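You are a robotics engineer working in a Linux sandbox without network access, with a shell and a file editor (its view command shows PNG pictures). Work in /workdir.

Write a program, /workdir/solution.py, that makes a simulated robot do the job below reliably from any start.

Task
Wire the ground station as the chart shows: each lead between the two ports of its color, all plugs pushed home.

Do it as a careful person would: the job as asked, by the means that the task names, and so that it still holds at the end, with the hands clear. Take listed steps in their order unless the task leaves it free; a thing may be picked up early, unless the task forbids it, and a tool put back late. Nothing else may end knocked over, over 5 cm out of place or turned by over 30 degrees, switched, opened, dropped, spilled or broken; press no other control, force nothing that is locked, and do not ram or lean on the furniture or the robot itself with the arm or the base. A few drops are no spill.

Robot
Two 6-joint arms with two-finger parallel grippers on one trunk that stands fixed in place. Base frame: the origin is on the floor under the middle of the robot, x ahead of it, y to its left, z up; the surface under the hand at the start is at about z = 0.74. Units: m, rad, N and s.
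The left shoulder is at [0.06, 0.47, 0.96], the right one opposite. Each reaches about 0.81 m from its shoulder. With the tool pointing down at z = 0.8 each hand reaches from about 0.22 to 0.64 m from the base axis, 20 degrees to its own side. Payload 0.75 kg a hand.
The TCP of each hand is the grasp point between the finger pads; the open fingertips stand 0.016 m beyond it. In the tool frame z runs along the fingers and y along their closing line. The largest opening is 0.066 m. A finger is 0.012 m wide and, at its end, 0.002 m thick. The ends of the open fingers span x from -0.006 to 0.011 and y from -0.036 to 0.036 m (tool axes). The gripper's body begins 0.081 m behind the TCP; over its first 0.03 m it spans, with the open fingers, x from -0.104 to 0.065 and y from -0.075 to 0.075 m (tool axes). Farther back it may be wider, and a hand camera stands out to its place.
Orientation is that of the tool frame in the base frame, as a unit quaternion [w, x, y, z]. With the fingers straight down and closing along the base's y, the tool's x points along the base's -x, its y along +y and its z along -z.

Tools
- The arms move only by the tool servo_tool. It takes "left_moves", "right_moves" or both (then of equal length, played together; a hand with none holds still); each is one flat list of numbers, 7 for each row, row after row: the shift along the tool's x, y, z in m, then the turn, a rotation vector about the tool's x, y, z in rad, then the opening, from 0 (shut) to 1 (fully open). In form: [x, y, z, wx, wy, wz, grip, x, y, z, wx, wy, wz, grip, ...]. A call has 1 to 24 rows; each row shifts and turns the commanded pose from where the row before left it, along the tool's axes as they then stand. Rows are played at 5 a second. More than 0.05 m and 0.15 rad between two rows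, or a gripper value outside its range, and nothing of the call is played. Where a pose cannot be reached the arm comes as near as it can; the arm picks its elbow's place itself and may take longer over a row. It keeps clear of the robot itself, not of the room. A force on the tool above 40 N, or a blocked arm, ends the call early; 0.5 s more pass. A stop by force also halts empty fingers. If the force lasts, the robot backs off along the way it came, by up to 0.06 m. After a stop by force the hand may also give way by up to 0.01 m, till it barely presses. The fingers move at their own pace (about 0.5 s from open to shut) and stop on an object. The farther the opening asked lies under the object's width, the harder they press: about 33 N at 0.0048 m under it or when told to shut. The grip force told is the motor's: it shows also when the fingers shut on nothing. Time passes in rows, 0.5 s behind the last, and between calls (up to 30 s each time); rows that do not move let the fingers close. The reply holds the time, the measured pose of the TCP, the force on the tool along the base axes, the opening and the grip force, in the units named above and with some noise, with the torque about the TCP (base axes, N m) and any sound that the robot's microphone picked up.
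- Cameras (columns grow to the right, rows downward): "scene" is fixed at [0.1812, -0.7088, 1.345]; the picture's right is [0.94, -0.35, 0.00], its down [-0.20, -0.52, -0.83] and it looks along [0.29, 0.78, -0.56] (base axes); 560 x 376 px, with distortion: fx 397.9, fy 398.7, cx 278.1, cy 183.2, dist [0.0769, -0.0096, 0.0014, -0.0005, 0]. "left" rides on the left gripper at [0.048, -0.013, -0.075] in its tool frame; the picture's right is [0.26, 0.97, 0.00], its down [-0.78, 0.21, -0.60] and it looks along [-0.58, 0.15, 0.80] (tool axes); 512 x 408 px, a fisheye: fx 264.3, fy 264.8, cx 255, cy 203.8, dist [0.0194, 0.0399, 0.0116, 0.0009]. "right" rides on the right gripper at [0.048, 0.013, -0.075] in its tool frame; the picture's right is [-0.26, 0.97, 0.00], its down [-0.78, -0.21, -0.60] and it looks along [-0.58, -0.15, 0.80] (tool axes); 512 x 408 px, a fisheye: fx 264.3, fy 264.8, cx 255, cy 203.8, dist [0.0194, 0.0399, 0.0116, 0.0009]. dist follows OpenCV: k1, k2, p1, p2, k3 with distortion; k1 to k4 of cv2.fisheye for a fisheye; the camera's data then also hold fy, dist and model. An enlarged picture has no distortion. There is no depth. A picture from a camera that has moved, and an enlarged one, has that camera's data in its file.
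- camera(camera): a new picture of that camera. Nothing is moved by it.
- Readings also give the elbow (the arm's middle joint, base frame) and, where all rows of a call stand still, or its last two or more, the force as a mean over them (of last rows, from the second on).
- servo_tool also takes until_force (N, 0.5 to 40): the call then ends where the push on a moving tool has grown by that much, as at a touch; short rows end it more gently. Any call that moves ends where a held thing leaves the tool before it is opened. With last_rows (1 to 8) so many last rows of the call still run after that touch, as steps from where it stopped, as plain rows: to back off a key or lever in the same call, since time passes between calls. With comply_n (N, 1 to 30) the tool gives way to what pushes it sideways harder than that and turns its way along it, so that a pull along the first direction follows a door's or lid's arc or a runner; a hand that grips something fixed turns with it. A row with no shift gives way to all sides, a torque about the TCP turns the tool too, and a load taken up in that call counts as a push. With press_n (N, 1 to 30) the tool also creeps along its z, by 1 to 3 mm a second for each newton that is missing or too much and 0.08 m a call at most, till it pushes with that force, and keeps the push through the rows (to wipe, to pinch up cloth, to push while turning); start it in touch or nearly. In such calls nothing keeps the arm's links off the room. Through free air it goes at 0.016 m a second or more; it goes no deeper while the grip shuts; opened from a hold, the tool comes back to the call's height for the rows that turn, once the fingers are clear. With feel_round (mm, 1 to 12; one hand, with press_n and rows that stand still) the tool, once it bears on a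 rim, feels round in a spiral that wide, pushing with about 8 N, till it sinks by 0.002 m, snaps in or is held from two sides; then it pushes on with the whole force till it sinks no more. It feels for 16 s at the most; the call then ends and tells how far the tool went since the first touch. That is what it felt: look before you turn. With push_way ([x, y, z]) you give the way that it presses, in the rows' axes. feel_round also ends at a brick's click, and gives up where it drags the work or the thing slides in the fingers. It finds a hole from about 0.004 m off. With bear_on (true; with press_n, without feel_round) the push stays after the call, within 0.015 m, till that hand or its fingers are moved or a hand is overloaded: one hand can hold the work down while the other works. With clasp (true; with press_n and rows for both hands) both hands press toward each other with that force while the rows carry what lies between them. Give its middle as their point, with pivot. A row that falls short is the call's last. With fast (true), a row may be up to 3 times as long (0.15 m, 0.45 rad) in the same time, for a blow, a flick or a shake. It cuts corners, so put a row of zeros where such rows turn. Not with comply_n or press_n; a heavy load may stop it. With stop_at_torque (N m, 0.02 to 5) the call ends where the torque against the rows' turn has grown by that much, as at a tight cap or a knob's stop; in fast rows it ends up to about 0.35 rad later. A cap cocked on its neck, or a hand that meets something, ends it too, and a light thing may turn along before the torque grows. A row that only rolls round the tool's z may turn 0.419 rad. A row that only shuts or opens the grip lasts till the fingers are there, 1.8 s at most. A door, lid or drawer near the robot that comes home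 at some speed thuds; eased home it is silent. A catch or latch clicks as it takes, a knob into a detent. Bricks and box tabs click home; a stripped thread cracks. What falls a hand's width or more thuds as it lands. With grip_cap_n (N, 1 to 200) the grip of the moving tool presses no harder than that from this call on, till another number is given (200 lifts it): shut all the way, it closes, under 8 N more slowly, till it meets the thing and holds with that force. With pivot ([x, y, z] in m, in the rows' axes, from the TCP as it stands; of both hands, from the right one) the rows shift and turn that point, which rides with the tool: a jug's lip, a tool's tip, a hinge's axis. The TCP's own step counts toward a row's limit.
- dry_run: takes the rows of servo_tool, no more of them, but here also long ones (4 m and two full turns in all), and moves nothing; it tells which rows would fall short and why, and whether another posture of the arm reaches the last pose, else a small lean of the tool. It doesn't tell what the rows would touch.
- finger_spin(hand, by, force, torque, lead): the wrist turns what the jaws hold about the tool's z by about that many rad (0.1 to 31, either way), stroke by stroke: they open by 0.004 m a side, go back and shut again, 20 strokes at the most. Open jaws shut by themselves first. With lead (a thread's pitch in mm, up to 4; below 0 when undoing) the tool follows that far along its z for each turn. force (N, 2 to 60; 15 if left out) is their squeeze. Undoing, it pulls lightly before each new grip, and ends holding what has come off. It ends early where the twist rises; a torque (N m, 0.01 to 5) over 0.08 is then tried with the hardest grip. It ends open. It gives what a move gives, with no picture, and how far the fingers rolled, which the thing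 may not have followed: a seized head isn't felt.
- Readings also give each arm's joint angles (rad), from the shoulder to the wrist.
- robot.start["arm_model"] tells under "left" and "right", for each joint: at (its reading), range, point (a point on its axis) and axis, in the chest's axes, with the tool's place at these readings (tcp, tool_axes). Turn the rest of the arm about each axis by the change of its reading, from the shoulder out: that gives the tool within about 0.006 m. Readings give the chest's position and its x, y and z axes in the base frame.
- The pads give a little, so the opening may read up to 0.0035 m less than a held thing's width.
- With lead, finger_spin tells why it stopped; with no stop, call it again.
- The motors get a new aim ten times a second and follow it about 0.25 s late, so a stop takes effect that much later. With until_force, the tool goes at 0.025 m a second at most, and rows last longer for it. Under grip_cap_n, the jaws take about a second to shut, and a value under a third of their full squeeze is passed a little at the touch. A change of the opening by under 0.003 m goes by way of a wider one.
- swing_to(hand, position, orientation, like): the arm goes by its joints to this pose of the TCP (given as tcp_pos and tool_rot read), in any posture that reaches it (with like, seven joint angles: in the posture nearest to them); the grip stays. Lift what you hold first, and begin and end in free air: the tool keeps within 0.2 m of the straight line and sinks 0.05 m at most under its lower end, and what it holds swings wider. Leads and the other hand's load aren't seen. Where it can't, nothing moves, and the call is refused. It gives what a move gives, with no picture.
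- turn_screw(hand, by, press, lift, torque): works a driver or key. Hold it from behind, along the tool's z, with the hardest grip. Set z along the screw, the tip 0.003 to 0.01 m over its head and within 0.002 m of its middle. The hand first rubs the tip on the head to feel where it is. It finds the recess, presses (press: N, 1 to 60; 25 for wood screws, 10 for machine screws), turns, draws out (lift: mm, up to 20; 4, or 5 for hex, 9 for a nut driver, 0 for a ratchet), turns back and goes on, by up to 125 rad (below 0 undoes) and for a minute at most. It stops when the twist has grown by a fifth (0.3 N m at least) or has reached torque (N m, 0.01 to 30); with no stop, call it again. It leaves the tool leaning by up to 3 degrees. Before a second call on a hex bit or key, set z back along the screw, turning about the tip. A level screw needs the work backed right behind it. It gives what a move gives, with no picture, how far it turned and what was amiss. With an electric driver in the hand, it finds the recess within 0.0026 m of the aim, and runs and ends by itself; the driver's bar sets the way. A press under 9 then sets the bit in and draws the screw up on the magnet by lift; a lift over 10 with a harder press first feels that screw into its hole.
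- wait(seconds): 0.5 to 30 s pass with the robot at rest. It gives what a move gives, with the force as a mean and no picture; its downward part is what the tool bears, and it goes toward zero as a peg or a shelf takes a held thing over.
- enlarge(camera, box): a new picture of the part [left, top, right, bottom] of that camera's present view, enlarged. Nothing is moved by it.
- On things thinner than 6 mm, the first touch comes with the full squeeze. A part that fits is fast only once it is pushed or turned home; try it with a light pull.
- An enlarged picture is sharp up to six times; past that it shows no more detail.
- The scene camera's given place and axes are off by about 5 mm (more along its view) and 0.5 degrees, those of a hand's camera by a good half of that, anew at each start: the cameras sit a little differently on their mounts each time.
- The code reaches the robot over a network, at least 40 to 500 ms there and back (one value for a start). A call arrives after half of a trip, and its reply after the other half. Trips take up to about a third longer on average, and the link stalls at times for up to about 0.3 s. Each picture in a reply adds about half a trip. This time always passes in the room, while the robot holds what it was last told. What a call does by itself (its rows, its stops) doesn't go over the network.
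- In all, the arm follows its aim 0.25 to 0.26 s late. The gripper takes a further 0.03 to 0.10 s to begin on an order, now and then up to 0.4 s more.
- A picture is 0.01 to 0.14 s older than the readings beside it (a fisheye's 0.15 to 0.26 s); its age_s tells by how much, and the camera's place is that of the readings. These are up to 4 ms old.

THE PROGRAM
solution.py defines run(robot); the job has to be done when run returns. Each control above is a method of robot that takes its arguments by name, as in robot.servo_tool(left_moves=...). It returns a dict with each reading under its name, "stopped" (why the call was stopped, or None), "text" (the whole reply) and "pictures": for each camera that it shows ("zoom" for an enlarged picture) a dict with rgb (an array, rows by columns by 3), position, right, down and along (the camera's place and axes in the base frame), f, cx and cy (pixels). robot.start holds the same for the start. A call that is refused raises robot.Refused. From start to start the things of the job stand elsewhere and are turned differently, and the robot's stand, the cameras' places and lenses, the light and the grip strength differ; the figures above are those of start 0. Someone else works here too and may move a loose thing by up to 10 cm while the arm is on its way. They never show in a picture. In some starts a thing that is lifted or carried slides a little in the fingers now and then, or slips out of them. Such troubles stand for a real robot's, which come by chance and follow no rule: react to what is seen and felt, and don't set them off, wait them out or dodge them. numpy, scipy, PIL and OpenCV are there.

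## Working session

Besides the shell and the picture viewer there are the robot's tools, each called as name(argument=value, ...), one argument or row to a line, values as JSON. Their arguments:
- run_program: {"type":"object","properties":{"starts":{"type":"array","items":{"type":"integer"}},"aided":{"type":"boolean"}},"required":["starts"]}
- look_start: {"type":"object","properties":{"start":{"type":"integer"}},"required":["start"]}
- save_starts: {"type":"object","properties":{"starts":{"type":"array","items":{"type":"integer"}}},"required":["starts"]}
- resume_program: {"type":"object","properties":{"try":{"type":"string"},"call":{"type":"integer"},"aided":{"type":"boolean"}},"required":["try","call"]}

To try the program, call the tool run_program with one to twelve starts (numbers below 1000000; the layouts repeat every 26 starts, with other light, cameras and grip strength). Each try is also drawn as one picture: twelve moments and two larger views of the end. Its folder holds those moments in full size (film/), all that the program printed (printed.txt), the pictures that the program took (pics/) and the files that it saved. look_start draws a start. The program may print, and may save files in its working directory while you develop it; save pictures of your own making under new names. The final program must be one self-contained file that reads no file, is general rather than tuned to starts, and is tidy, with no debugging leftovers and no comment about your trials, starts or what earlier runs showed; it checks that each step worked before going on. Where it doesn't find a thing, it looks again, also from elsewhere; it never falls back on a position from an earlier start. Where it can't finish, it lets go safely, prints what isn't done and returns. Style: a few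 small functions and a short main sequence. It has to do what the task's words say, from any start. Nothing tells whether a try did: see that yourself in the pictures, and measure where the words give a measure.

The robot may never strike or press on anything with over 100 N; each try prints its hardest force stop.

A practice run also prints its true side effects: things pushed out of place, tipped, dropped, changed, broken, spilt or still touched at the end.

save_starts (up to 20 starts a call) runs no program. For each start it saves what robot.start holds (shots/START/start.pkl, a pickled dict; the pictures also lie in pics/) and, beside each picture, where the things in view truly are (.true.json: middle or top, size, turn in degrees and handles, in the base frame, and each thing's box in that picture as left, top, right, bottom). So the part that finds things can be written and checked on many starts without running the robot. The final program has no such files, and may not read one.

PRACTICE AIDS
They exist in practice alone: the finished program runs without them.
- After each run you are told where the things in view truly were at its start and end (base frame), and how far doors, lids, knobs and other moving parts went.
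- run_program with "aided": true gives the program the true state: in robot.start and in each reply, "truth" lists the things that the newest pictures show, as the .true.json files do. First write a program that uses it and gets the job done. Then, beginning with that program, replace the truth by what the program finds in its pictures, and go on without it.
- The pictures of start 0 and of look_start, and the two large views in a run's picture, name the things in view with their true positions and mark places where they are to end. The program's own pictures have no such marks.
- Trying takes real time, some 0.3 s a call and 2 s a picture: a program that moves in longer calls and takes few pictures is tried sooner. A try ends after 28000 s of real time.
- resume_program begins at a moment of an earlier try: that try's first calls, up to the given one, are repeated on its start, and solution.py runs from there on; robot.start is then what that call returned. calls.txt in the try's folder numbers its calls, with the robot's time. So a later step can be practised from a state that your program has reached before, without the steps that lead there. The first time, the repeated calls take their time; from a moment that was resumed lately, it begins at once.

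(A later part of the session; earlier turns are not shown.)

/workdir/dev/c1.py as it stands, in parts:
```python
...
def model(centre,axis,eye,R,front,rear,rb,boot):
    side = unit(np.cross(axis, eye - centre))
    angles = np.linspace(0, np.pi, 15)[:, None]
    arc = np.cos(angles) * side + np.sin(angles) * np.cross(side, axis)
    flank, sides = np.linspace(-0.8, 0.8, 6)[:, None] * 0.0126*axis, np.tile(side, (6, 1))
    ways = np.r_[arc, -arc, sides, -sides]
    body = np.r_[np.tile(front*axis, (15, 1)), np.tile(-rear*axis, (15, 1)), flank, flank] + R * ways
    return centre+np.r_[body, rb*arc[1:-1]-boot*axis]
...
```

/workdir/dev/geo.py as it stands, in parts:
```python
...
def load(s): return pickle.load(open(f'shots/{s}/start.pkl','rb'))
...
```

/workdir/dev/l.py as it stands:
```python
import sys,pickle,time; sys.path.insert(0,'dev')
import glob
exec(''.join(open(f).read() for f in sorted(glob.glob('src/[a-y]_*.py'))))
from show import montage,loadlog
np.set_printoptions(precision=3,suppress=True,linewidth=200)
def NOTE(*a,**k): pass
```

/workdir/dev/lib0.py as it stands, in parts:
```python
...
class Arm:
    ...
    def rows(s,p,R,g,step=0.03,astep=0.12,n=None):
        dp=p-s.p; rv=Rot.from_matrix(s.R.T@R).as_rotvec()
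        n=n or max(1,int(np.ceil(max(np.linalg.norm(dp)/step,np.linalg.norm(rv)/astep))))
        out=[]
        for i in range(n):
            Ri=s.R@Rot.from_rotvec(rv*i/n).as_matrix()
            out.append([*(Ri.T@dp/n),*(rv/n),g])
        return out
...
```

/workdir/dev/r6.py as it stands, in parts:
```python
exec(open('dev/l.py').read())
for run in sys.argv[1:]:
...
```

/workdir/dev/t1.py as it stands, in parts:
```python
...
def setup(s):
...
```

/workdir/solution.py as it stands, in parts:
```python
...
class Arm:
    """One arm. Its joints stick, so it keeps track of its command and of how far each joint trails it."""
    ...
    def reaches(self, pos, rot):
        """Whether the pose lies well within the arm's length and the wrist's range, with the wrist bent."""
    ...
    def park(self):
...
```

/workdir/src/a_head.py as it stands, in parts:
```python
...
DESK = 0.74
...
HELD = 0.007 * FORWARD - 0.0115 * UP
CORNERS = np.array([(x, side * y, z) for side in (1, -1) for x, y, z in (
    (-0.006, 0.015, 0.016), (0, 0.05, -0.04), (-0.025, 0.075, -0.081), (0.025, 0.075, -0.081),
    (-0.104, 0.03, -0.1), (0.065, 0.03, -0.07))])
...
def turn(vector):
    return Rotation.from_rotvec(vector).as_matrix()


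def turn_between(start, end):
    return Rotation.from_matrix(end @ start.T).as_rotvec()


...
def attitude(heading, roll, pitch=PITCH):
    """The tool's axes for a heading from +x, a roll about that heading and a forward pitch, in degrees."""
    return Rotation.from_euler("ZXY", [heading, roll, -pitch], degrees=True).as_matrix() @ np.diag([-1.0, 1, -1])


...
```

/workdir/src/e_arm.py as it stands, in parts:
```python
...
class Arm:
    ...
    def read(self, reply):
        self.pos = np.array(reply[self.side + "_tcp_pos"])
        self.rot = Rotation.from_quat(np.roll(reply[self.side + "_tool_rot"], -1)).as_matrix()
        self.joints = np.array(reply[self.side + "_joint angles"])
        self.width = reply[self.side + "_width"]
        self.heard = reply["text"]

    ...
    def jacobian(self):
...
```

run_program(
  starts=[8],
  aided=true,
)

```text
start 8: the program ran to its end; ended at 286 s after 373 calls; force stops 0; side effects: none; picture: runs/018_start8/film.png
truly, at the start (base frame, m): red lead middle [0.318, 0.124, 0.743]; red plug middle [0.296, 0.371, 0.746], turned -174.0 degrees; red plug middle [0.348, -0.122, 0.746], turned -172.0 degrees; blue lead middle [0.326, 0.0, 0.744]; blue plug middle [0.333, 0.246, 0.746], turned 174.0 degrees; blue plug middle [0.324, -0.248, 0.746], turned -179.0 degrees; yellow lead middle [0.422, -0.04, 0.743]; yellow plug middle [0.39, 0.208, 0.746], turned -173.0 degrees; yellow plug middle [0.451, -0.288, 0.746], turned -173.0 degrees; green lead middle [0.248, -0.062, 0.743]; green plug middle [0.245, 0.188, 0.746], turned -179.0 degrees; green plug middle [0.251, -0.312, 0.746], turned -179.0 degrees; blue stick end middle [0.395, 0.415, 0.759], turned -90.0 degrees; blue stick end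 middle [0.445, 0.415, 0.759], turned -90.0 degrees; peg block middle [0.42, 0.415, 0.747], turned -90.0 degrees; stick gimbal middle [0.38, 0.485, 0.762], turned -90.0 degrees
truly, at the end (base frame, m): red lead middle [0.318, 0.124, 0.743]; red plug middle [0.296, 0.371, 0.746], turned -174.0 degrees; red plug middle [0.348, -0.122, 0.746], turned -172.0 degrees; blue lead middle [0.326, 0.0, 0.744]; blue plug middle [0.333, 0.246, 0.746], turned 174.0 degrees; blue plug middle [0.324, -0.248, 0.746], turned -179.0 degrees; yellow lead middle [0.422, -0.04, 0.743]; yellow plug middle [0.39, 0.208, 0.746], turned -173.0 degrees; yellow plug middle [0.451, -0.288, 0.746], turned -173.0 degrees; green lead middle [0.248, -0.062, 0.743]; green plug middle [0.245, 0.188, 0.746], turned -179.0 degrees; green plug middle [0.251, -0.312, 0.746], turned -179.0 degrees; blue stick end middle [0.395, 0.415, 0.759], turned -90.0 degrees; peg block middle [0.42, 0.415, 0.747], turned -90.0 degrees; blue stick end middle [0.445, 0.415, 0.759], turned -90.0 degrees; stick gimbal middle [0.38, 0.485, 0.762], turned -90.0 degrees
-0.38 -130      .
-0.38 -110  X....
-0.38 -90 XXX...
-0.38 -70 XXXX..
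-0.38 -45    X..
-0.38 0       
-0.38 45       
-0.38 70      .
-0.38 90    ...
-0.38 110   ....
-0.38 130 X.....
-0.25 -130       
-0.25 -110     ..
-0.25 -90 XXX...
-0.25 -70 XXXX..
-0.25 -45 XXXX..
-0.25 0 XXXX..
-0.25 45       
-0.25 70       
-0.25 90   X...
-0.25 110 XX....
-0.25 130 X.....
-0.12 -130       
-0.12 -110       
-0.12 -90 XXX...
-0.12 -70 XXXX..
-0.12 -45 XXXX..
-0.12 0 XXXX..
-0.12 45       
-0.12 70       
-0.12 90   X...
-0.12 110 XX....
-0.12 130 X.....
0.0 -130       
0.0 -110       
0.0 -90       
0.0 -70       
0.0 -45 XXXX..
0.0 0 XXXX..
0.0 45 XXXX. 
0.0 70       
0.0 90    ...
0.0 110 XX....
0.0 130 X.....
0.12 -130       
0.12 -110       
0.12 -90       
0.12 -70       
0.12 -45       
0.12 0       
0.12 45 XXXXXX
0.12 70 XXXX.X
0.12 90 XXX..X
0.12 110 XX...X
0.12 130 X...
```

```bash
cd /workdir && cat > dev/x1a.py <<'EOF'
exec(open('dev/l.py').read())
data,dry=pickle.load(open('runs/018_start8/x1.pkl','rb'))
seen=set()
for x,y,h,t in dry:
    if (y,h) in ((-0.25,-90),(0.12,70),(-0.25,0)): print(x,y,h,t[:330].replace('\n',' | '))
for side in ('left','right'):
    for hd in (0,70):
        D=[d for d in data if d[0]==side and d[1]==hd]
        g=np.array([d[2] for d in D]); tau=np.array([-d[3].T@d[4] for d in D])
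        print(side,hd,len(D),[ (round(np.polyfit(g[:,j],tau[:,j],1)[0],1),round(np.corrcoef(g[:,j],tau[:,j])[0,1],2)) for j in range(6)], np.array([d[4][2] for d in D]).round(0)[:8])
EOF
python3 dev/x1a.py | sed 's/np.float64//g'
```

```text
0.2 -0.25 -90 right hand would fall short: row 3 (row 3: the arm would meet the robot's body; short by 0.093 m and 0.0 rad; no clear posture reaches the last pose from here)
0.22 -0.25 -90 right hand would fall short: row 3 (row 3: the arm would meet the robot's body; short by 0.068 m and 0.0 rad; no clear posture reaches the last pose from here; it does with the tool turned by [0.0, 0.454, -0.262] rad about the base axes)
0.24 -0.25 -90 right hand would fall short: row 3 (row 3: the arm would meet the robot's body; short by 0.017 m and 0.0 rad; no clear posture reaches the last pose from here; it does with the tool turned by [0.0, 0.227, -0.122] rad about the base axes)
0.26 -0.25 -90 every row is in reach
0.28 -0.25 -90 every row is in reach
0.31 -0.25 -90 every row is in reach
0.2 -0.25 0 right hand would fall short: row 3 (row 3: the arm would meet the robot's body; short by 0.069 m and 0.0 rad; no clear posture reaches the last pose from here)
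0.22 -0.25 0 right hand would fall short: row 3 (row 3: the arm would meet the robot's body; short by 0.051 m and 0.0 rad; no clear posture reaches the last pose from here)
0.24 -0.25 0 right hand would fall short: row 3 (row 3: the arm would meet the robot's body; short by 0.042 m and 0.0 rad; no clear posture reaches the last pose from here; it does with the tool turned by [0.0, 0.524, 0.017] rad about the base axes)
0.26 -0.25 0 right hand would fall short: row 3 (row 3: the arm would meet the robot's body; short by 0.042 m and 0.0 rad; no clear posture reaches the last pose from here; it does with the tool turned by [-0.314, 0.367, -0.175] rad about the base axes)
0.28 -0.25 0 every row is in reach
0.31 -0.25 0 every row is in reach
0.2 0.12 70 right hand would fall short: row 3 (row 3: the arm would meet the robot's body; short by 0.086 m and 0.0 rad; no clear posture reaches the last pose from here)
0.22 0.12 70 right hand would fall short: row 3 (row 3: the arm would meet the robot's body; short by 0.07 m and 0.0 rad; no clear posture reaches the last pose from here)
0.24 0.12 70 right hand would fall short: row 3 (row 3: the arm would meet the robot's body; short by 0.045 m and 0.0 rad; no clear posture reaches the last pose from here; it does with the tool turned by [-0.122, 0.209, 0.087] rad about the base axes)
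0.26 0.12 70 right hand would fall short: row 3 (row 3: the arm would meet the robot's body; short by 0.011 m and 0.0 rad; no clear posture reaches the last pose from here; it does with the tool turned by [-0.122, 0.209, 0.087] rad about the base axes)
0.28 0.12 70 every row is in reach
0.31 0.12 70 right hand would fall short: row 1 (row 1: the arm is stretched; short by 0.012 m and 0.017 rad; another posture of the arm reaches the last pose)
left 0 22 [((61.9), (0.66)), ((-139.3), (-0.71)), ((82.0), (0.74)), ((11.3), (0.45)), ((21.3), (0.41)), ((2.8), (0.67))] [1. 1. 2. 3. 7. 2. 2. 3.]
left 70 22 [((31.1), (0.46)), ((-82.8), (-0.73)), ((84.8), (0.84)), ((21.9), (0.52)), ((-11.7), (-0.22)), ((5.1), (0.77))] [ 0.  1.  0.  1.  1.  1.  1. -0.]
right 0 22 [((22.8), (0.27)), ((49.6), (0.13)), ((111.5), (0.83)), ((1.9), (0.06)), ((49.1), (0.66)), ((0.8), (0.25))] [1. 2. 3. 7. 7. 9. 8. 4.]
right 70 22 [((20.3), (0.2)), ((-66.5), (-0.18)), ((88.6), (0.72)), ((24.0), (0.65)), ((42.4), (0.72)), ((1.9), (0.46))] [ 1.  2.  3. 10. 11. 14. 12. 10.]
```

```bash
cd /workdir && cat > dev/k1.py <<'EOF'
exec(open('dev/t1.py').read().split("if __name__")[0])
import re
def fk(arm):
    rot, shift = np.eye(3), np.zeros(3)
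    for angle, at, axis, point in zip(arm.joints, *(arm.model[n] for n in ("at", "axis", "point"))):
        if any(axis):
            axis, point = rot @ axis, rot @ point + shift
            step = turn(axis * (angle - at)); rot, shift = step @ rot, step @ (shift - point) + point
    return rot @ arm.model['tcp'] + shift + (0,0,0.96), rot
def solve(arm,pos,R):
    idx=[i for i,a in enumerate(arm.model['axis']) if any(a)]; j0=arm.joints.copy()
    if not hasattr(arm,'R0'): arm.R0=fk(arm)[1].T@arm.rot; arm.j0=j0
    arm.joints=arm.j0.copy()
    for _ in range(60):
        p,r=fk(arm); e=np.r_[pos-p,turn_between(r@arm.R0,R)]
        arm.joints[idx]+=np.clip(np.linalg.lstsq(arm.jacobian(),e,rcond=1e-3)[0]*0.5,-0.2,0.2)
    return arm.jacobian()
arms,ports,T,off=setup(0)
obs=[]
for run in ('017_start5','017_start10','017_start13','017_start18','016_start13','016_start0'):
    L=open(f'runs/{run}/printed.txt').read().split('\n'); side=None; rows=[]
    for l in L+['x handle ']:
        m=re.search(r'push err=\[(.*?)\] lead=(\S+) F\[(.*?)\].*true \[(.*?)\]',l)
        if m: rows.append((float(m[2]),*map(float,m[3].split()),eval(m[4])[1],*map(float,m[1].split())))
        elif rows:
            r=np.array(rows); rows=[]; r=r[(r[:,0]<11)&(np.abs(r[:,7])<2.5)]
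            if len(r)>5 and np.ptp(r[:,0])>5: obs.append((side,r[-1,4],np.polyfit(r[:,0],r[:,1:4],1)[0]))
        m=re.search(r'handle.*arm=(\w+)',l)
        if m: side=m[1]
Js=[]
for side,y,k in obs:
    arm=arms[side=='right']; rot=attitude(0, arm.sign * np.interp(arm.sign * y, (-0.01, 0.12, 0.18, 0.33), (-20, 0, 0, 15)))
    Js.append(solve(arm,np.array([0.513,y,0.78])-rot@HELD,rot))
def pred(K): return np.array([-np.linalg.inv((J/K@J.T)[:3,:3])[:,0]/1000 for J in Js])
O=np.array([o[2] for o in obs])
K0=np.log([80,80,80,30,20,5.])
r=least_squares(lambda k:np.r_[(pred(np.exp(k))-O).ravel(),0.1*(k-K0)],K0,loss='soft_l1',f_scale=0.3); K=np.exp(r.x); print(K)
for (s,y,o),p,J in sorted(zip(obs,pred(K),Js),key=lambda a:a[0][:2])[::2]: print(s,y,o.round(2),p.round(2),((J/K@J.T)[:3,0]*1000).round(2),np.degrees((J/K@J.T)[3:,0]).round(2))
EOF
python3 dev/k1.py
```

```text
[ 88.922 253.913 830.877  25.855  39.668   4.999]
left -0.046 [-1.21  0.93  0.71] [-1.15  1.05  0.68] [3.49 2.46 0.64] [ 0.03 -0.23  0.22]
left -0.046 [-1.17  1.08  0.6 ] [-1.15  1.05  0.68] [3.49 2.46 0.64] [ 0.03 -0.23  0.22]
left 0.005 [-0.92  0.71  0.51] [-1.27  1.02  0.75] [2.85 2.12 0.61] [ 0.01 -0.19  0.18]
left 0.055 [-0.98  0.41  0.59] [-1.22  0.82  0.71] [2.43 1.85 0.62] [ 0.02 -0.19  0.13]
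left 0.055 [-0.86  0.6   0.73] [-1.22  0.82  0.71] [2.43 1.85 0.62] [ 0.02 -0.19  0.13]
left 0.065 [-1.06  0.64  0.6 ] [-1.21  0.79  0.7 ] [2.36 1.8  0.62] [ 0.02 -0.19  0.12]
left 0.11 [-1.57  0.74  0.87] [-1.2   0.66  0.67] [2.04 1.56 0.63] [ 0.03 -0.19  0.07]
left 0.115 [-1.47  0.79  0.85] [-1.2   0.64  0.67] [2.01 1.54 0.63] [ 0.03 -0.19  0.06]
left 0.16 [-1.54  0.6   0.85] [-1.41  0.64  0.79] [1.62 1.27 0.59] [ 0.01 -0.16  0.03]
left 0.17 [-1.92  1.05  1.15] [-1.47  0.64  0.82] [1.54 1.21 0.58] [ 0.01 -0.16  0.03]
left 0.21 [-1.78  0.78  1.1 ] [-1.61  0.58  0.89] [1.29 1.   0.56] [ 0.01 -0.15  0.  ]
left 0.22 [-1.59  0.54  0.97] [-1.64  0.56  0.9 ] [1.24 0.94 0.56] [ 0.01 -0.14 -0.01]
left 0.27 [-1.45  0.26  0.64] [-1.81  0.44  0.97] [1.01 0.69 0.55] [ 0.01 -0.13 -0.05]
left 0.32 [-1.97  0.41  1.08] [-2.02  0.3   1.05] [0.84 0.44 0.54] [ 0.02 -0.12 -0.09]
right -0.32 [-1.13 -0.13  0.41] [-2.04 -0.31  1.06] [ 0.84 -0.45  0.54] [-0.02 -0.12  0.09]
right -0.27 [-2.15 -0.76  1.39] [-1.83 -0.45  0.98] [ 1.01 -0.69  0.55] [-0.01 -0.13  0.05]
right -0.26 [-2.07 -0.69  1.41] [-1.79 -0.47  0.96] [ 1.05 -0.74  0.55] [-0.01 -0.14  0.04]
right -0.21 [-1.76 -0.57  1.27] [-1.63 -0.59  0.9 ] [ 1.29 -1.    0.56] [-0.01 -0.15 -0.  ]
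right -0.16 [-1.34 -0.79  0.93] [-1.42 -0.64  0.79] [ 1.61 -1.27  0.59] [-0.01 -0.16 -0.04]
right -0.149 [-1.48 -0.74  0.81] [-1.35 -0.64  0.76] [ 1.71 -1.34  0.6 ] [-0.02 -0.17 -0.04]
right -0.138 [-1.13 -0.4   0.64] [-1.29 -0.64  0.72] [ 1.81 -1.4   0.61] [-0.02 -0.17 -0.05]
right -0.09 [-1.37 -0.91  0.64] [-1.21 -0.72  0.69] [ 2.17 -1.67  0.62] [-0.02 -0.19 -0.09]
right -0.05 [-1.04 -0.63  0.35] [-1.23 -0.85  0.72] [ 2.47 -1.88  0.61] [-0.02 -0.19 -0.13]
right -0.049 [-1.16 -0.57  0.75] [-1.23 -0.85  0.72] [ 2.48 -1.89  0.61] [-0.02 -0.19 -0.13]
right -0.044 [-1.32 -1.05  0.49] [-1.23 -0.87  0.72] [ 2.52 -1.91  0.61] [-0.02 -0.19 -0.14]
right -0.04 [-1.55 -1.04  1.02] [-1.24 -0.88  0.72] [ 2.55 -1.94  0.61] [-0.02 -0.19 -0.14]
right 0.011 [-1.22 -0.81  0.68] [-1.3  -1.1   0.77] [ 2.99 -2.21  0.6 ] [-0.01 -0.19 -0.2 ]
right 0.011 [-0.76 -0.59  0.36] [-1.3  -1.1   0.77] [ 2.99 -2.21  0.6 ] [-0.01 -0.19 -0.2 ]
```

```bash
cd /workdir && cat > dev/x1b.py <<'EOF'
exec(open('dev/l.py').read())
data,dry=pickle.load(open('runs/018_start8/x1.pkl','rb'))
import re
R={}
for x,y,h,t in dry:
    rot=attitude(h,0); pos=np.array([x,y,0.7465])-rot@HELD; c=pos+CORNERS@rot.T
    if 'stretched' in t: continue
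    m=re.search(r"short by ([\d.]+)",t); R.setdefault((h,x),[]).append(float(m[1]) if m else 0)
    R[(h,x)+('m',)]=(c[:,0].min().round(3),c[:,0].argmin()%6, (c[c[:,0].argmin(),2]-DESK).round(3))
for k in sorted(k for k in R if len(k)==2):
    if k[1]<0.3: print(k,R[k],[float(v) for v in R[k+('m',)]])
EOF
python3 dev/x1b.py; python3 - <<'EOF'
exec(open('/workdir/dev/k1.py').read().split("obs=[]")[0].replace("'dev/t1.py'","'/workdir/dev/t1.py'"))
Kt=np.array([89,254,830,26,40,5.])
for y in (-0.045,0.05,0.16,0.27,0.37):
    arm=arms[0]; rot=attitude(0, np.interp(y, (-0.01, 0.12, 0.18, 0.33), (-20, 0, 0, 15))); J=solve(arm,np.array([0.513,y,0.78])-rot@HELD,rot)
    for K in ([150,250,400,26,40,10],[150,200,200,30,30,10]):
        g=(J/np.array(K)@J.T)[:,0]; out=[]
        for KT in (Kt,np.array([80,80,80,20,20,5.]),np.array([200,200,200,40,40,10.])):
            C=J/KT@J.T; out.append(np.linalg.solve(C[:3,:3],g[:3]).round(2))
        print(y,K,(g[:3]*1000).round(2),*out)
EOF
```

```text
(-110, 0.22) [0.049] [0.158, 2.0, 0.101]
(-110, 0.24) [0] [0.178, 2.0, 0.101]
(-110, 0.26) [0] [0.198, 2.0, 0.101]
(-110, 0.28) [0, 0] [0.218, 2.0, 0.101]
(-90, 0.2) [0.095, 0.093, 0.09] [0.125, 2.0, 0.101]
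(-90, 0.22) [0.072, 0.068, 0.067] [0.145, 2.0, 0.101]
(-90, 0.24) [0.018, 0.017, 0.014] [0.165, 2.0, 0.101]
(-90, 0.26) [0, 0, 0] [0.185, 2.0, 0.101]
(-90, 0.28) [0, 0, 0] [0.205, 2.0, 0.101]
(-70, 0.2) [0.097, 0.094, 0.092] [0.106, 3.0, 0.076]
(-70, 0.22) [0.08, 0.077, 0.075] [0.126, 3.0, 0.076]
(-70, 0.24) [0.055, 0.053, 0.05] [0.146, 3.0, 0.076]
(-70, 0.26) [0.02, 0.019, 0.015] [0.166, 3.0, 0.076]
(-70, 0.28) [0, 0, 0] [0.186, 3.0, 0.076]
(-45, 0.2) [0.094, 0.092, 0.089] [0.098, 3.0, 0.076]
(-45, 0.22) [0.075, 0.072, 0.07] [0.118, 3.0, 0.076]
(-45, 0.24) [0.055, 0.052, 0.049] [0.138, 3.0, 0.076]
(-45, 0.26) [0.022, 0.021, 0.017, 0.014] [0.158, 3.0, 0.076]
(-45, 0.28) [0, 0, 0, 0] [0.178, 3.0, 0.076]
(0, 0.2) [0.069, 0.067, 0.066] [0.102, 5.0, 0.046]
(0, 0.22) [0.051, 0.049, 0.046] [0.122, 5.0, 0.046]
(0, 0.24) [0.042, 0.04, 0.037] [0.142, 5.0, 0.046]
(0, 0.26) [0.042, 0.04, 0.037] [0.162, 5.0, 0.046]
(0, 0.28) [0, 0, 0] [0.182, 5.0, 0.046]
(45, 0.2) [0.089, 0.085] [0.098, 3.0, 0.076]
(45, 0.22) [0.069, 0.065] [0.118, 3.0, 0.076]
(45, 0.24) [0.049, 0.045] [0.138, 3.0, 0.076]
(45, 0.26) [0.026, 0.022] [0.158, 3.0, 0.076]
(45, 0.28) [0, 0.006] [0.178, 3.0, 0.076]
(70, 0.2) [0.086] [0.106, 3.0, 0.076]
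(70, 0.22) [0.07] [0.126, 3.0, 0.076]
(70, 0.24) [0.045] [0.146, 3.0, 0.076]
(70, 0.26) [0.011] [0.166, 3.0, 0.076]
(70, 0.28) [0] [0.186, 3.0, 0.076]
(90, 0.2) [0.085] [0.125, 2.0, 0.101]
(90, 0.22) [0.064] [0.145, 2.0, 0.101]
(90, 0.24) [0.018, 0.017, 0.013] [0.165, 2.0, 0.101]
(90, 0.26) [0, 0, 0, 0, 0] [0.185, 2.0, 0.101]
(90, 0.28) [0, 0, 0, 0, 0] [0.205, 2.0, 0.101]
(110, 0.2) [0.094, 0.09, 0.089, 0.087] [0.138, 2.0, 0.101]
(110, 0.22) [0.047, 0.044, 0.042, 0.043] [0.158, 2.0, 0.101]
(110, 0.24) [0, 0, 0, 0, 0] [0.178, 2.0, 0.101]
(110, 0.26) [0, 0, 0, 0, 0] [0.198, 2.0, 0.101]
(110, 0.28) [0, 0, 0, 0, 0] [0.218, 2.0, 0.101]
(130, 0.2) [0.0, 0.089, 0.086, 0.084, 0.081] [0.156, 4.0, 0.157]
(130, 0.22) [0, 0, 0, 0, 0] [0.176, 4.0, 0.157]
(130, 0.24) [0, 0, 0, 0, 0] [0.196, 4.0, 0.157]
(130, 0.26) [0, 0, 0, 0, 0] [0.216, 4.0, 0.157]
(130, 0.28) [0, 0, 0, 0] [0.236, 4.0, 0.157]
-0.045 [150, 250, 400, 26, 40, 10] [2.32 1.36 0.73] [ 0.75 -0.13  0.06] [ 0.53  0.04 -0.04] [ 1.25  0.13 -0.07]
-0.045 [150, 200, 200, 30, 30, 10] [2.37 1.15 0.98] [ 0.86 -0.28  0.1 ] [ 0.57 -0.03 -0.04] [ 1.33  0.   -0.07]
0.05 [150, 250, 400, 26, 40, 10] [1.73 0.96 0.72] [ 0.8  -0.16  0.07] [ 0.5   0.05 -0.04] [ 1.19  0.15 -0.08]
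0.05 [150, 200, 200, 30, 30, 10] [1.85 0.71 0.98] [ 0.97 -0.32  0.11] [ 0.56 -0.01 -0.04] [ 1.3   0.02 -0.07]
0.16 [150, 250, 400, 26, 40, 10] [1.27 0.55 0.7 ] [ 0.89 -0.17  0.08] [ 0.47  0.06 -0.05] [ 1.11  0.16 -0.09]
0.16 [150, 200, 200, 30, 30, 10] [1.46 0.27 0.97] [ 1.13 -0.34  0.12] [ 0.54 -0.   -0.05] [ 1.27  0.03 -0.08]
0.27 [150, 250, 400, 26, 40, 10] [0.96 0.19 0.67] [ 1.02 -0.15  0.07] [ 0.42  0.05 -0.04] [ 0.99  0.14 -0.09]
0.27 [150, 200, 200, 30, 30, 10] [ 1.24 -0.1   0.94] [ 1.39 -0.32  0.1 ] [ 0.52  0.   -0.05] [ 1.22  0.03 -0.09]
0.37 [150, 250, 400, 26, 40, 10] [ 0.8  -0.09  0.63] [ 1.22 -0.1   0.01] [ 0.34  0.03 -0.03] [ 0.81  0.08 -0.05]
0.37 [150, 200, 200, 30, 30, 10] [ 1.16 -0.33  0.92] [ 1.82 -0.22 -0.02] [ 0.49 -0.   -0.05] [ 1.15  0.02 -0.08]
```

```bash
cd /workdir && cat > dev/x2.py <<'EOF'

import pickle
def NOTE(*a, **k): pass
def run(robot):
    arms = [Arm(robot, s) for s in ("left", "right")]
    for arm in arms: arm.park()
    arm = arms[1]
    for y in (-0.3, -0.1):
      for p in (20, 30, 40, 48):
        for h in (110, 120, 130, 140, 150, 165):
            row = ''
            for x in (0.19, 0.2, 0.21, 0.22, 0.23):
                rot = attitude(h, 0, p); pos = np.array([x, y, 0.7465]) - rot @ HELD
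                rows, last = [], arm.aim
                for q, R in ((pos + 0.1 * Z + 0.05 * X, attitude(h / 2, 0, 10)), (pos + 0.1 * Z+ 0.05 * X, rot), (pos, rot)):
                    rows += [*last[1].T @ (q - last[0]), *last[1].T @ turn_between(last[1], R), 0.55]; last = q, R
                t = robot.dry_run(right_moves=[float(v) for v in rows])['text']
                row += '.' if 'every row' in t else 'B' if 'body' in t else 'x'
            c = (pos + CORNERS @ rot.T)[:, 0] - x
            print(y, p, h, row, arm.reaches(pos, rot), c.min().round(3), c.argmin() % 6, c[[0,1,2,3,5,6,7,8,9,11]].min().round(3))
EOF
cat src/[a-e]_*.py dev/x2.py > solution.py
```

```text
(no output)
```

run_program(
  starts=[8],
  aided=true,
)

```text
start 8: the program ran to its end; ended at 75 s after 246 calls; force stops 0; side effects: none; picture: runs/019_start8/film.png
truly, at the start (base frame, m): red lead middle [0.318, 0.124, 0.743]; red plug middle [0.296, 0.371, 0.746], turned -174.0 degrees; red plug middle [0.348, -0.122, 0.746], turned -172.0 degrees; blue lead middle [0.326, 0.0, 0.744]; blue plug middle [0.333, 0.246, 0.746], turned 174.0 degrees; blue plug middle [0.324, -0.248, 0.746], turned -179.0 degrees; yellow lead middle [0.422, -0.04, 0.743]; yellow plug middle [0.39, 0.208, 0.746], turned -173.0 degrees; yellow plug middle [0.451, -0.288, 0.746], turned -173.0 degrees; green lead middle [0.248, -0.062, 0.743]; green plug middle [0.245, 0.188, 0.746], turned -179.0 degrees; green plug middle [0.251, -0.312, 0.746], turned -179.0 degrees; blue stick end middle [0.395, 0.415, 0.759], turned -90.0 degrees; blue stick end middle [0.445, 0.415, 0.759], turned -90.0 degrees; peg block middle [0.42, 0.415, 0.747], turned -90.0 degrees; stick gimbal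 middle [0.38, 0.485, 0.762], turned -90.0 degrees
truly, at the end (base frame, m): red lead middle [0.318, 0.124, 0.743]; red plug middle [0.296, 0.371, 0.746], turned -174.0 degrees; red plug middle [0.348, -0.122, 0.746], turned -172.0 degrees; blue lead middle [0.326, 0.0, 0.744]; blue plug middle [0.333, 0.246, 0.746], turned 174.0 degrees; blue plug middle [0.324, -0.248, 0.746], turned -179.0 degrees; yellow lead middle [0.422, -0.04, 0.743]; yellow plug middle [0.39, 0.208, 0.746], turned -173.0 degrees; yellow plug middle [0.451, -0.288, 0.746], turned -173.0 degrees; green lead middle [0.248, -0.062, 0.743]; green plug middle [0.245, 0.188, 0.746], turned -179.0 degrees; green plug middle [0.251, -0.312, 0.746], turned -179.0 degrees; blue stick end middle [0.395, 0.415, 0.759], turned -90.0 degrees; peg block middle [0.42, 0.415, 0.747], turned -90.0 degrees; blue stick end middle [0.445, 0.415, 0.759], turned -90.0 degrees; stick gimbal middle [0.38, 0.485, 0.762], turned -90.0 degrees
-0.3 20 110 BBBBB True -0.067 2 -0.067
-0.3 20 120 BBBB. True -0.06 2 -0.06
-0.3 20 130 BBBB. True -0.061 4 -0.052
-0.3 20 140 BBB.. True -0.064 4 -0.041
-0.3 20 150 BB... True -0.066 4 -0.03
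-0.3 20 165 B.... True -0.064 4 -0.011
-0.3 30 110 BBBBB True -0.062 2 -0.062
-0.3 30 120 BBBB. True -0.052 2 -0.052
-0.3 30 130 BBB.. True -0.044 4 -0.041
-0.3 30 140 BB... True -0.045 4 -0.028
-0.3 30 150 B.... True -0.044 4 -0.015
-0.3 30 165 ..... True -0.04 4 -0.01
-0.3 40 110 BBBBB True -0.056 2 -0.056
-0.3 40 120 BBB.. True -0.044 2 -0.044
-0.3 40 130 BB... True -0.031 2 -0.031
-0.3 40 140 B.... True -0.024 4 -0.016
-0.3 40 150 ..... True -0.021 4 -0.013
-0.3 40 165 ..... True -0.014 4 -0.01
-0.3 48 110 BBBB. False -0.052 2 -0.052
-0.3 48 120 BBB.. True -0.038 2 -0.038
-0.3 48 130 BB... True -0.023 2 -0.023
-0.3 48 140 B.... True -0.014 0 -0.014
-0.3 48 150 ..... True -0.012 0 -0.012
-0.3 48 165 ..... True -0.009 0 -0.009
-0.1 20 110 BBBBB True -0.067 2 -0.067
-0.1 20 120 BBBB. True -0.06 2 -0.06
-0.1 20 130 BBBB. True -0.061 4 -0.052
-0.1 20 140 BBB.. True -0.064 4 -0.041
-0.1 20 150 BB... True -0.066 4 -0.03
-0.1 20 165 B.... True -0.064 4 -0.011
-0.1 30 110 BBBBB True -0.062 2 -0.062
-0.1 30 120 BBBB. True -0.052 2 -0.052
-0.1 30 130 BBB.. True -0.044 4 -0.041
-0.1 30 140 BB... True -0.045 4 -0.028
-0.1 30 150 B.... True -0.044 4 -0.015
-0.1 30 165 ..... True -0.04 4 -0.01
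-0.1 40 110 BBBBB True -0.056 2 -0.056
-0.1 40 120 BBB.. True -0.044 2 -0.044
-0.1 40 130 BB... True -0.031 2 -0.031
-0.1 40 140 B.... True -0.024 4 -0.016
-0.1 40 150 ..... True -0.021 4 -0.013
-0.1 40 165 ..... True -0.014 4 -0.01
-0.1 48 110 BBBB. True -0.052 2 -0.052
-0.1 48 120 BBB.. True -0.038 2 -0.038
-0.1 48 130 BB... True -0.023 2 -0.023
-0.1 48 140 B.... True -0.014 0 -0.014
-0.1 48 150 ..... True -0.012 0 -0.012
-0.1 48 165 ..... True -0.009 0 -0.009
```

```bash
cd /workdir && ls && cat mk.sh && wc -l src/*.py && cat src/a_head.py src/b_view.py
```

```text
dev
grid.py
mk.sh
mont.py
mont2.py
pics
runs
shots
solution.py
src
src_016
start0
v
#!/bin/bash
cd /workdir; cat src/[a-y]_*.py src/z_hook.py > solution.py; python3 -m pyflakes solution.py 2>/dev/null; python3 -c "import ast;ast.parse(open('solution.py').read())"
   84 src/a_head.py
   32 src/b_view.py
   90 src/c_face.py
  150 src/d_leads.py
  146 src/e_arm.py
  436 src/f_work.py
   51 src/z_hook.py
  989 total
"""Wires the ground station: finds the boxes by their lettering, then plugs in the leads, one plug at a time."""
from dataclasses import dataclass, field
from itertools import islice, product

import cv2
import numpy as np
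from scipy.optimize import least_squares
from scipy.spatial.transform import Rotation

# The chart: for each box, its ports from left to right with the colour of their lead.
CHART = {
    "RECEIVER": (("DC", "red"), ("AV", "yellow")),
    "POWER": (("A", "red"), ("B", "blue")),
    "RECORDER": (("IN", "yellow"), ("OUT", "green")),
    "MONITOR": (("DC", "blue"), ("AV", "green")),
}

# Sizes of the things, in m.
DESK = 0.74
LOW_BOX, TALL_BOX = 0.1, 0.17
PORT_HEIGHT, PORT_SPACING, LABEL_RISE, NAME_DROP = 0.04, 0.06, 0.0207, 0.0263
WORD_SIZE = {
    "DC": (0.0248, 0.0127), "AV": (0.0233, 0.0127), "A": (0.0122, 0.0127), "B": (0.0114, 0.0127),
    "IN": (0.0165, 0.0127), "OUT": (0.031, 0.011), "RECEIVER": (0.076, 0.0108), "POWER": (0.056, 0.0108),
    "RECORDER": (0.081, 0.0103), "MONITOR": (0.0715, 0.0108),
}
BODY_RADIUS, BODY_LENGTH, BEVEL, BOOT_RADIUS, CABLE_LENGTH = 0.0065, 0.026, 0.0004, 0.00375, 0.45
PIN_LENGTH = {"red": 0.01, "blue": 0.01, "yellow": 0.014, "green": 0.014}
HOLE_RADIUS = {"red": 0.00325, "blue": 0.00325, "yellow": 0.00225, "green": 0.00225}

# The leads' colours (hue and its spread in degrees, least saturation), once the desk is balanced to WOOD.
TINT = {"red": (358, 16, 0.5), "yellow": (54, 15, 0.58), "green": (128, 42, 0.3), "blue": (222, 28, 0.35)}
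WOOD = np.array([1.2, 1.0, 0.73])
# The mix of the logarithms of red, green and blue that sets each colour off from the desk and the boxes.
CHROMA = {"red": (1, -1.7, 0.7), "yellow": (-0.4, 1.2, -0.8), "green": (-0.7, 1, -0.3), "blue": (-0.4, -0.4, 0.8)}

# The hand holds a plug with its fingers pitched forward. In tool axes: where the plug points, what is up for it,
# where its body's middle lies, and the hand's outermost corners.
PITCH = 30.0
FORWARD = np.array([-np.cos(np.radians(PITCH)), 0, np.sin(np.radians(PITCH))])
UP = np.array([-FORWARD[2], 0, FORWARD[0]])
HELD = 0.007 * FORWARD - 0.0115 * UP
CORNERS = np.array([(x, side * y, z) for side in (1, -1) for x, y, z in (
    (-0.006, 0.015, 0.016), (0, 0.05, -0.04), (-0.025, 0.075, -0.081), (0.025, 0.075, -0.081),
    (-0.104, 0.03, -0.1), (0.065, 0.03, -0.07))])
FINGERTIP = np.array([0.0085, 0.033, 0.016])
WIDE, NARROW = 0.066, 0.026
CARRY_HEIGHT = DESK + 0.08

# When a look finds nothing, the next is taken from this much farther forward, outward and up.
LOOK_SHIFTS = np.array([(0, 0, 0), (0.02, -0.06, 0), (-0.03, 0.07, 0.02)])
MOST_ROUNDS = 36

X, Y, Z = np.eye(3)


class Trouble(Exception):
    """A step did not work."""


def turn(vector):
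    return Rotation.from_rotvec(vector).as_matrix()


def turn_between(start, end):
    return Rotation.from_matrix(end @ start.T).as_rotvec()


def unit(vector):
    return vector / np.linalg.norm(vector)


def distance(a, b):
    return np.linalg.norm(a - b, axis=-1)


def attitude(heading, roll, pitch=PITCH):
    """The tool's axes for a heading from +x, a roll about that heading and a forward pitch, in degrees."""
    return Rotation.from_euler("ZXY", [heading, roll, -pitch], degrees=True).as_matrix() @ np.diag([-1.0, 1, -1])


def angles_of(rot):
    return Rotation.from_matrix(rot @ np.diag([-1.0, 1, -1])).as_euler("ZXY", degrees=True) * (1, 1, -1)


# ---------------------------------------------------------------- pictures

class View:
    """A picture from a hand camera, with the camera's place as the arm reads it."""

    def __init__(self, picture, balance=1.0, shift=0.0):
        self.rgb = np.float32(picture["rgb"] * balance / 255)
        self.place = np.array(picture["position"], float) + shift
        self.axes = np.array([picture[name] for name in ("right", "down", "along")], float)
        self.focal = np.array([picture["f"], picture.get("fy", picture["f"])])
        self.centre = np.array([picture["cx"], picture["cy"]])
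        self.fisheye = picture["dist"] if picture.get("model") == "fisheye" else None

    def pixels(self, points):
        """Where points of the base frame show in the picture."""
        local = (points - self.place) @ self.axes.T
        across, depth = local[..., :2], local[..., 2:]
        if self.fisheye is None:
            return across / np.maximum(depth, 1e-4) * self.focal + self.centre
        radius = np.linalg.norm(across, axis=-1, keepdims=True) + 1e-12
        angle = np.arctan2(radius, depth)
        bent = angle * np.polyval([*self.fisheye[::-1], 1], angle ** 2)
        return across / radius * bent * self.focal + self.centre

    def flatten(self, middle, right, down, half_size, step):
        """The picture laid on a plane, and the point that each of its cells stands for."""
        columns, rows = (np.arange(-round(half / step), round(half / step) + 1) * step for half in half_size)
        points = middle + columns[None, :, None] * right + rows[:, None, None] * down
        where = self.pixels(points).astype(np.float32)
        return cv2.remap(self.rgb, where, None, cv2.INTER_LINEAR, borderMode=cv2.BORDER_REPLICATE), points
```

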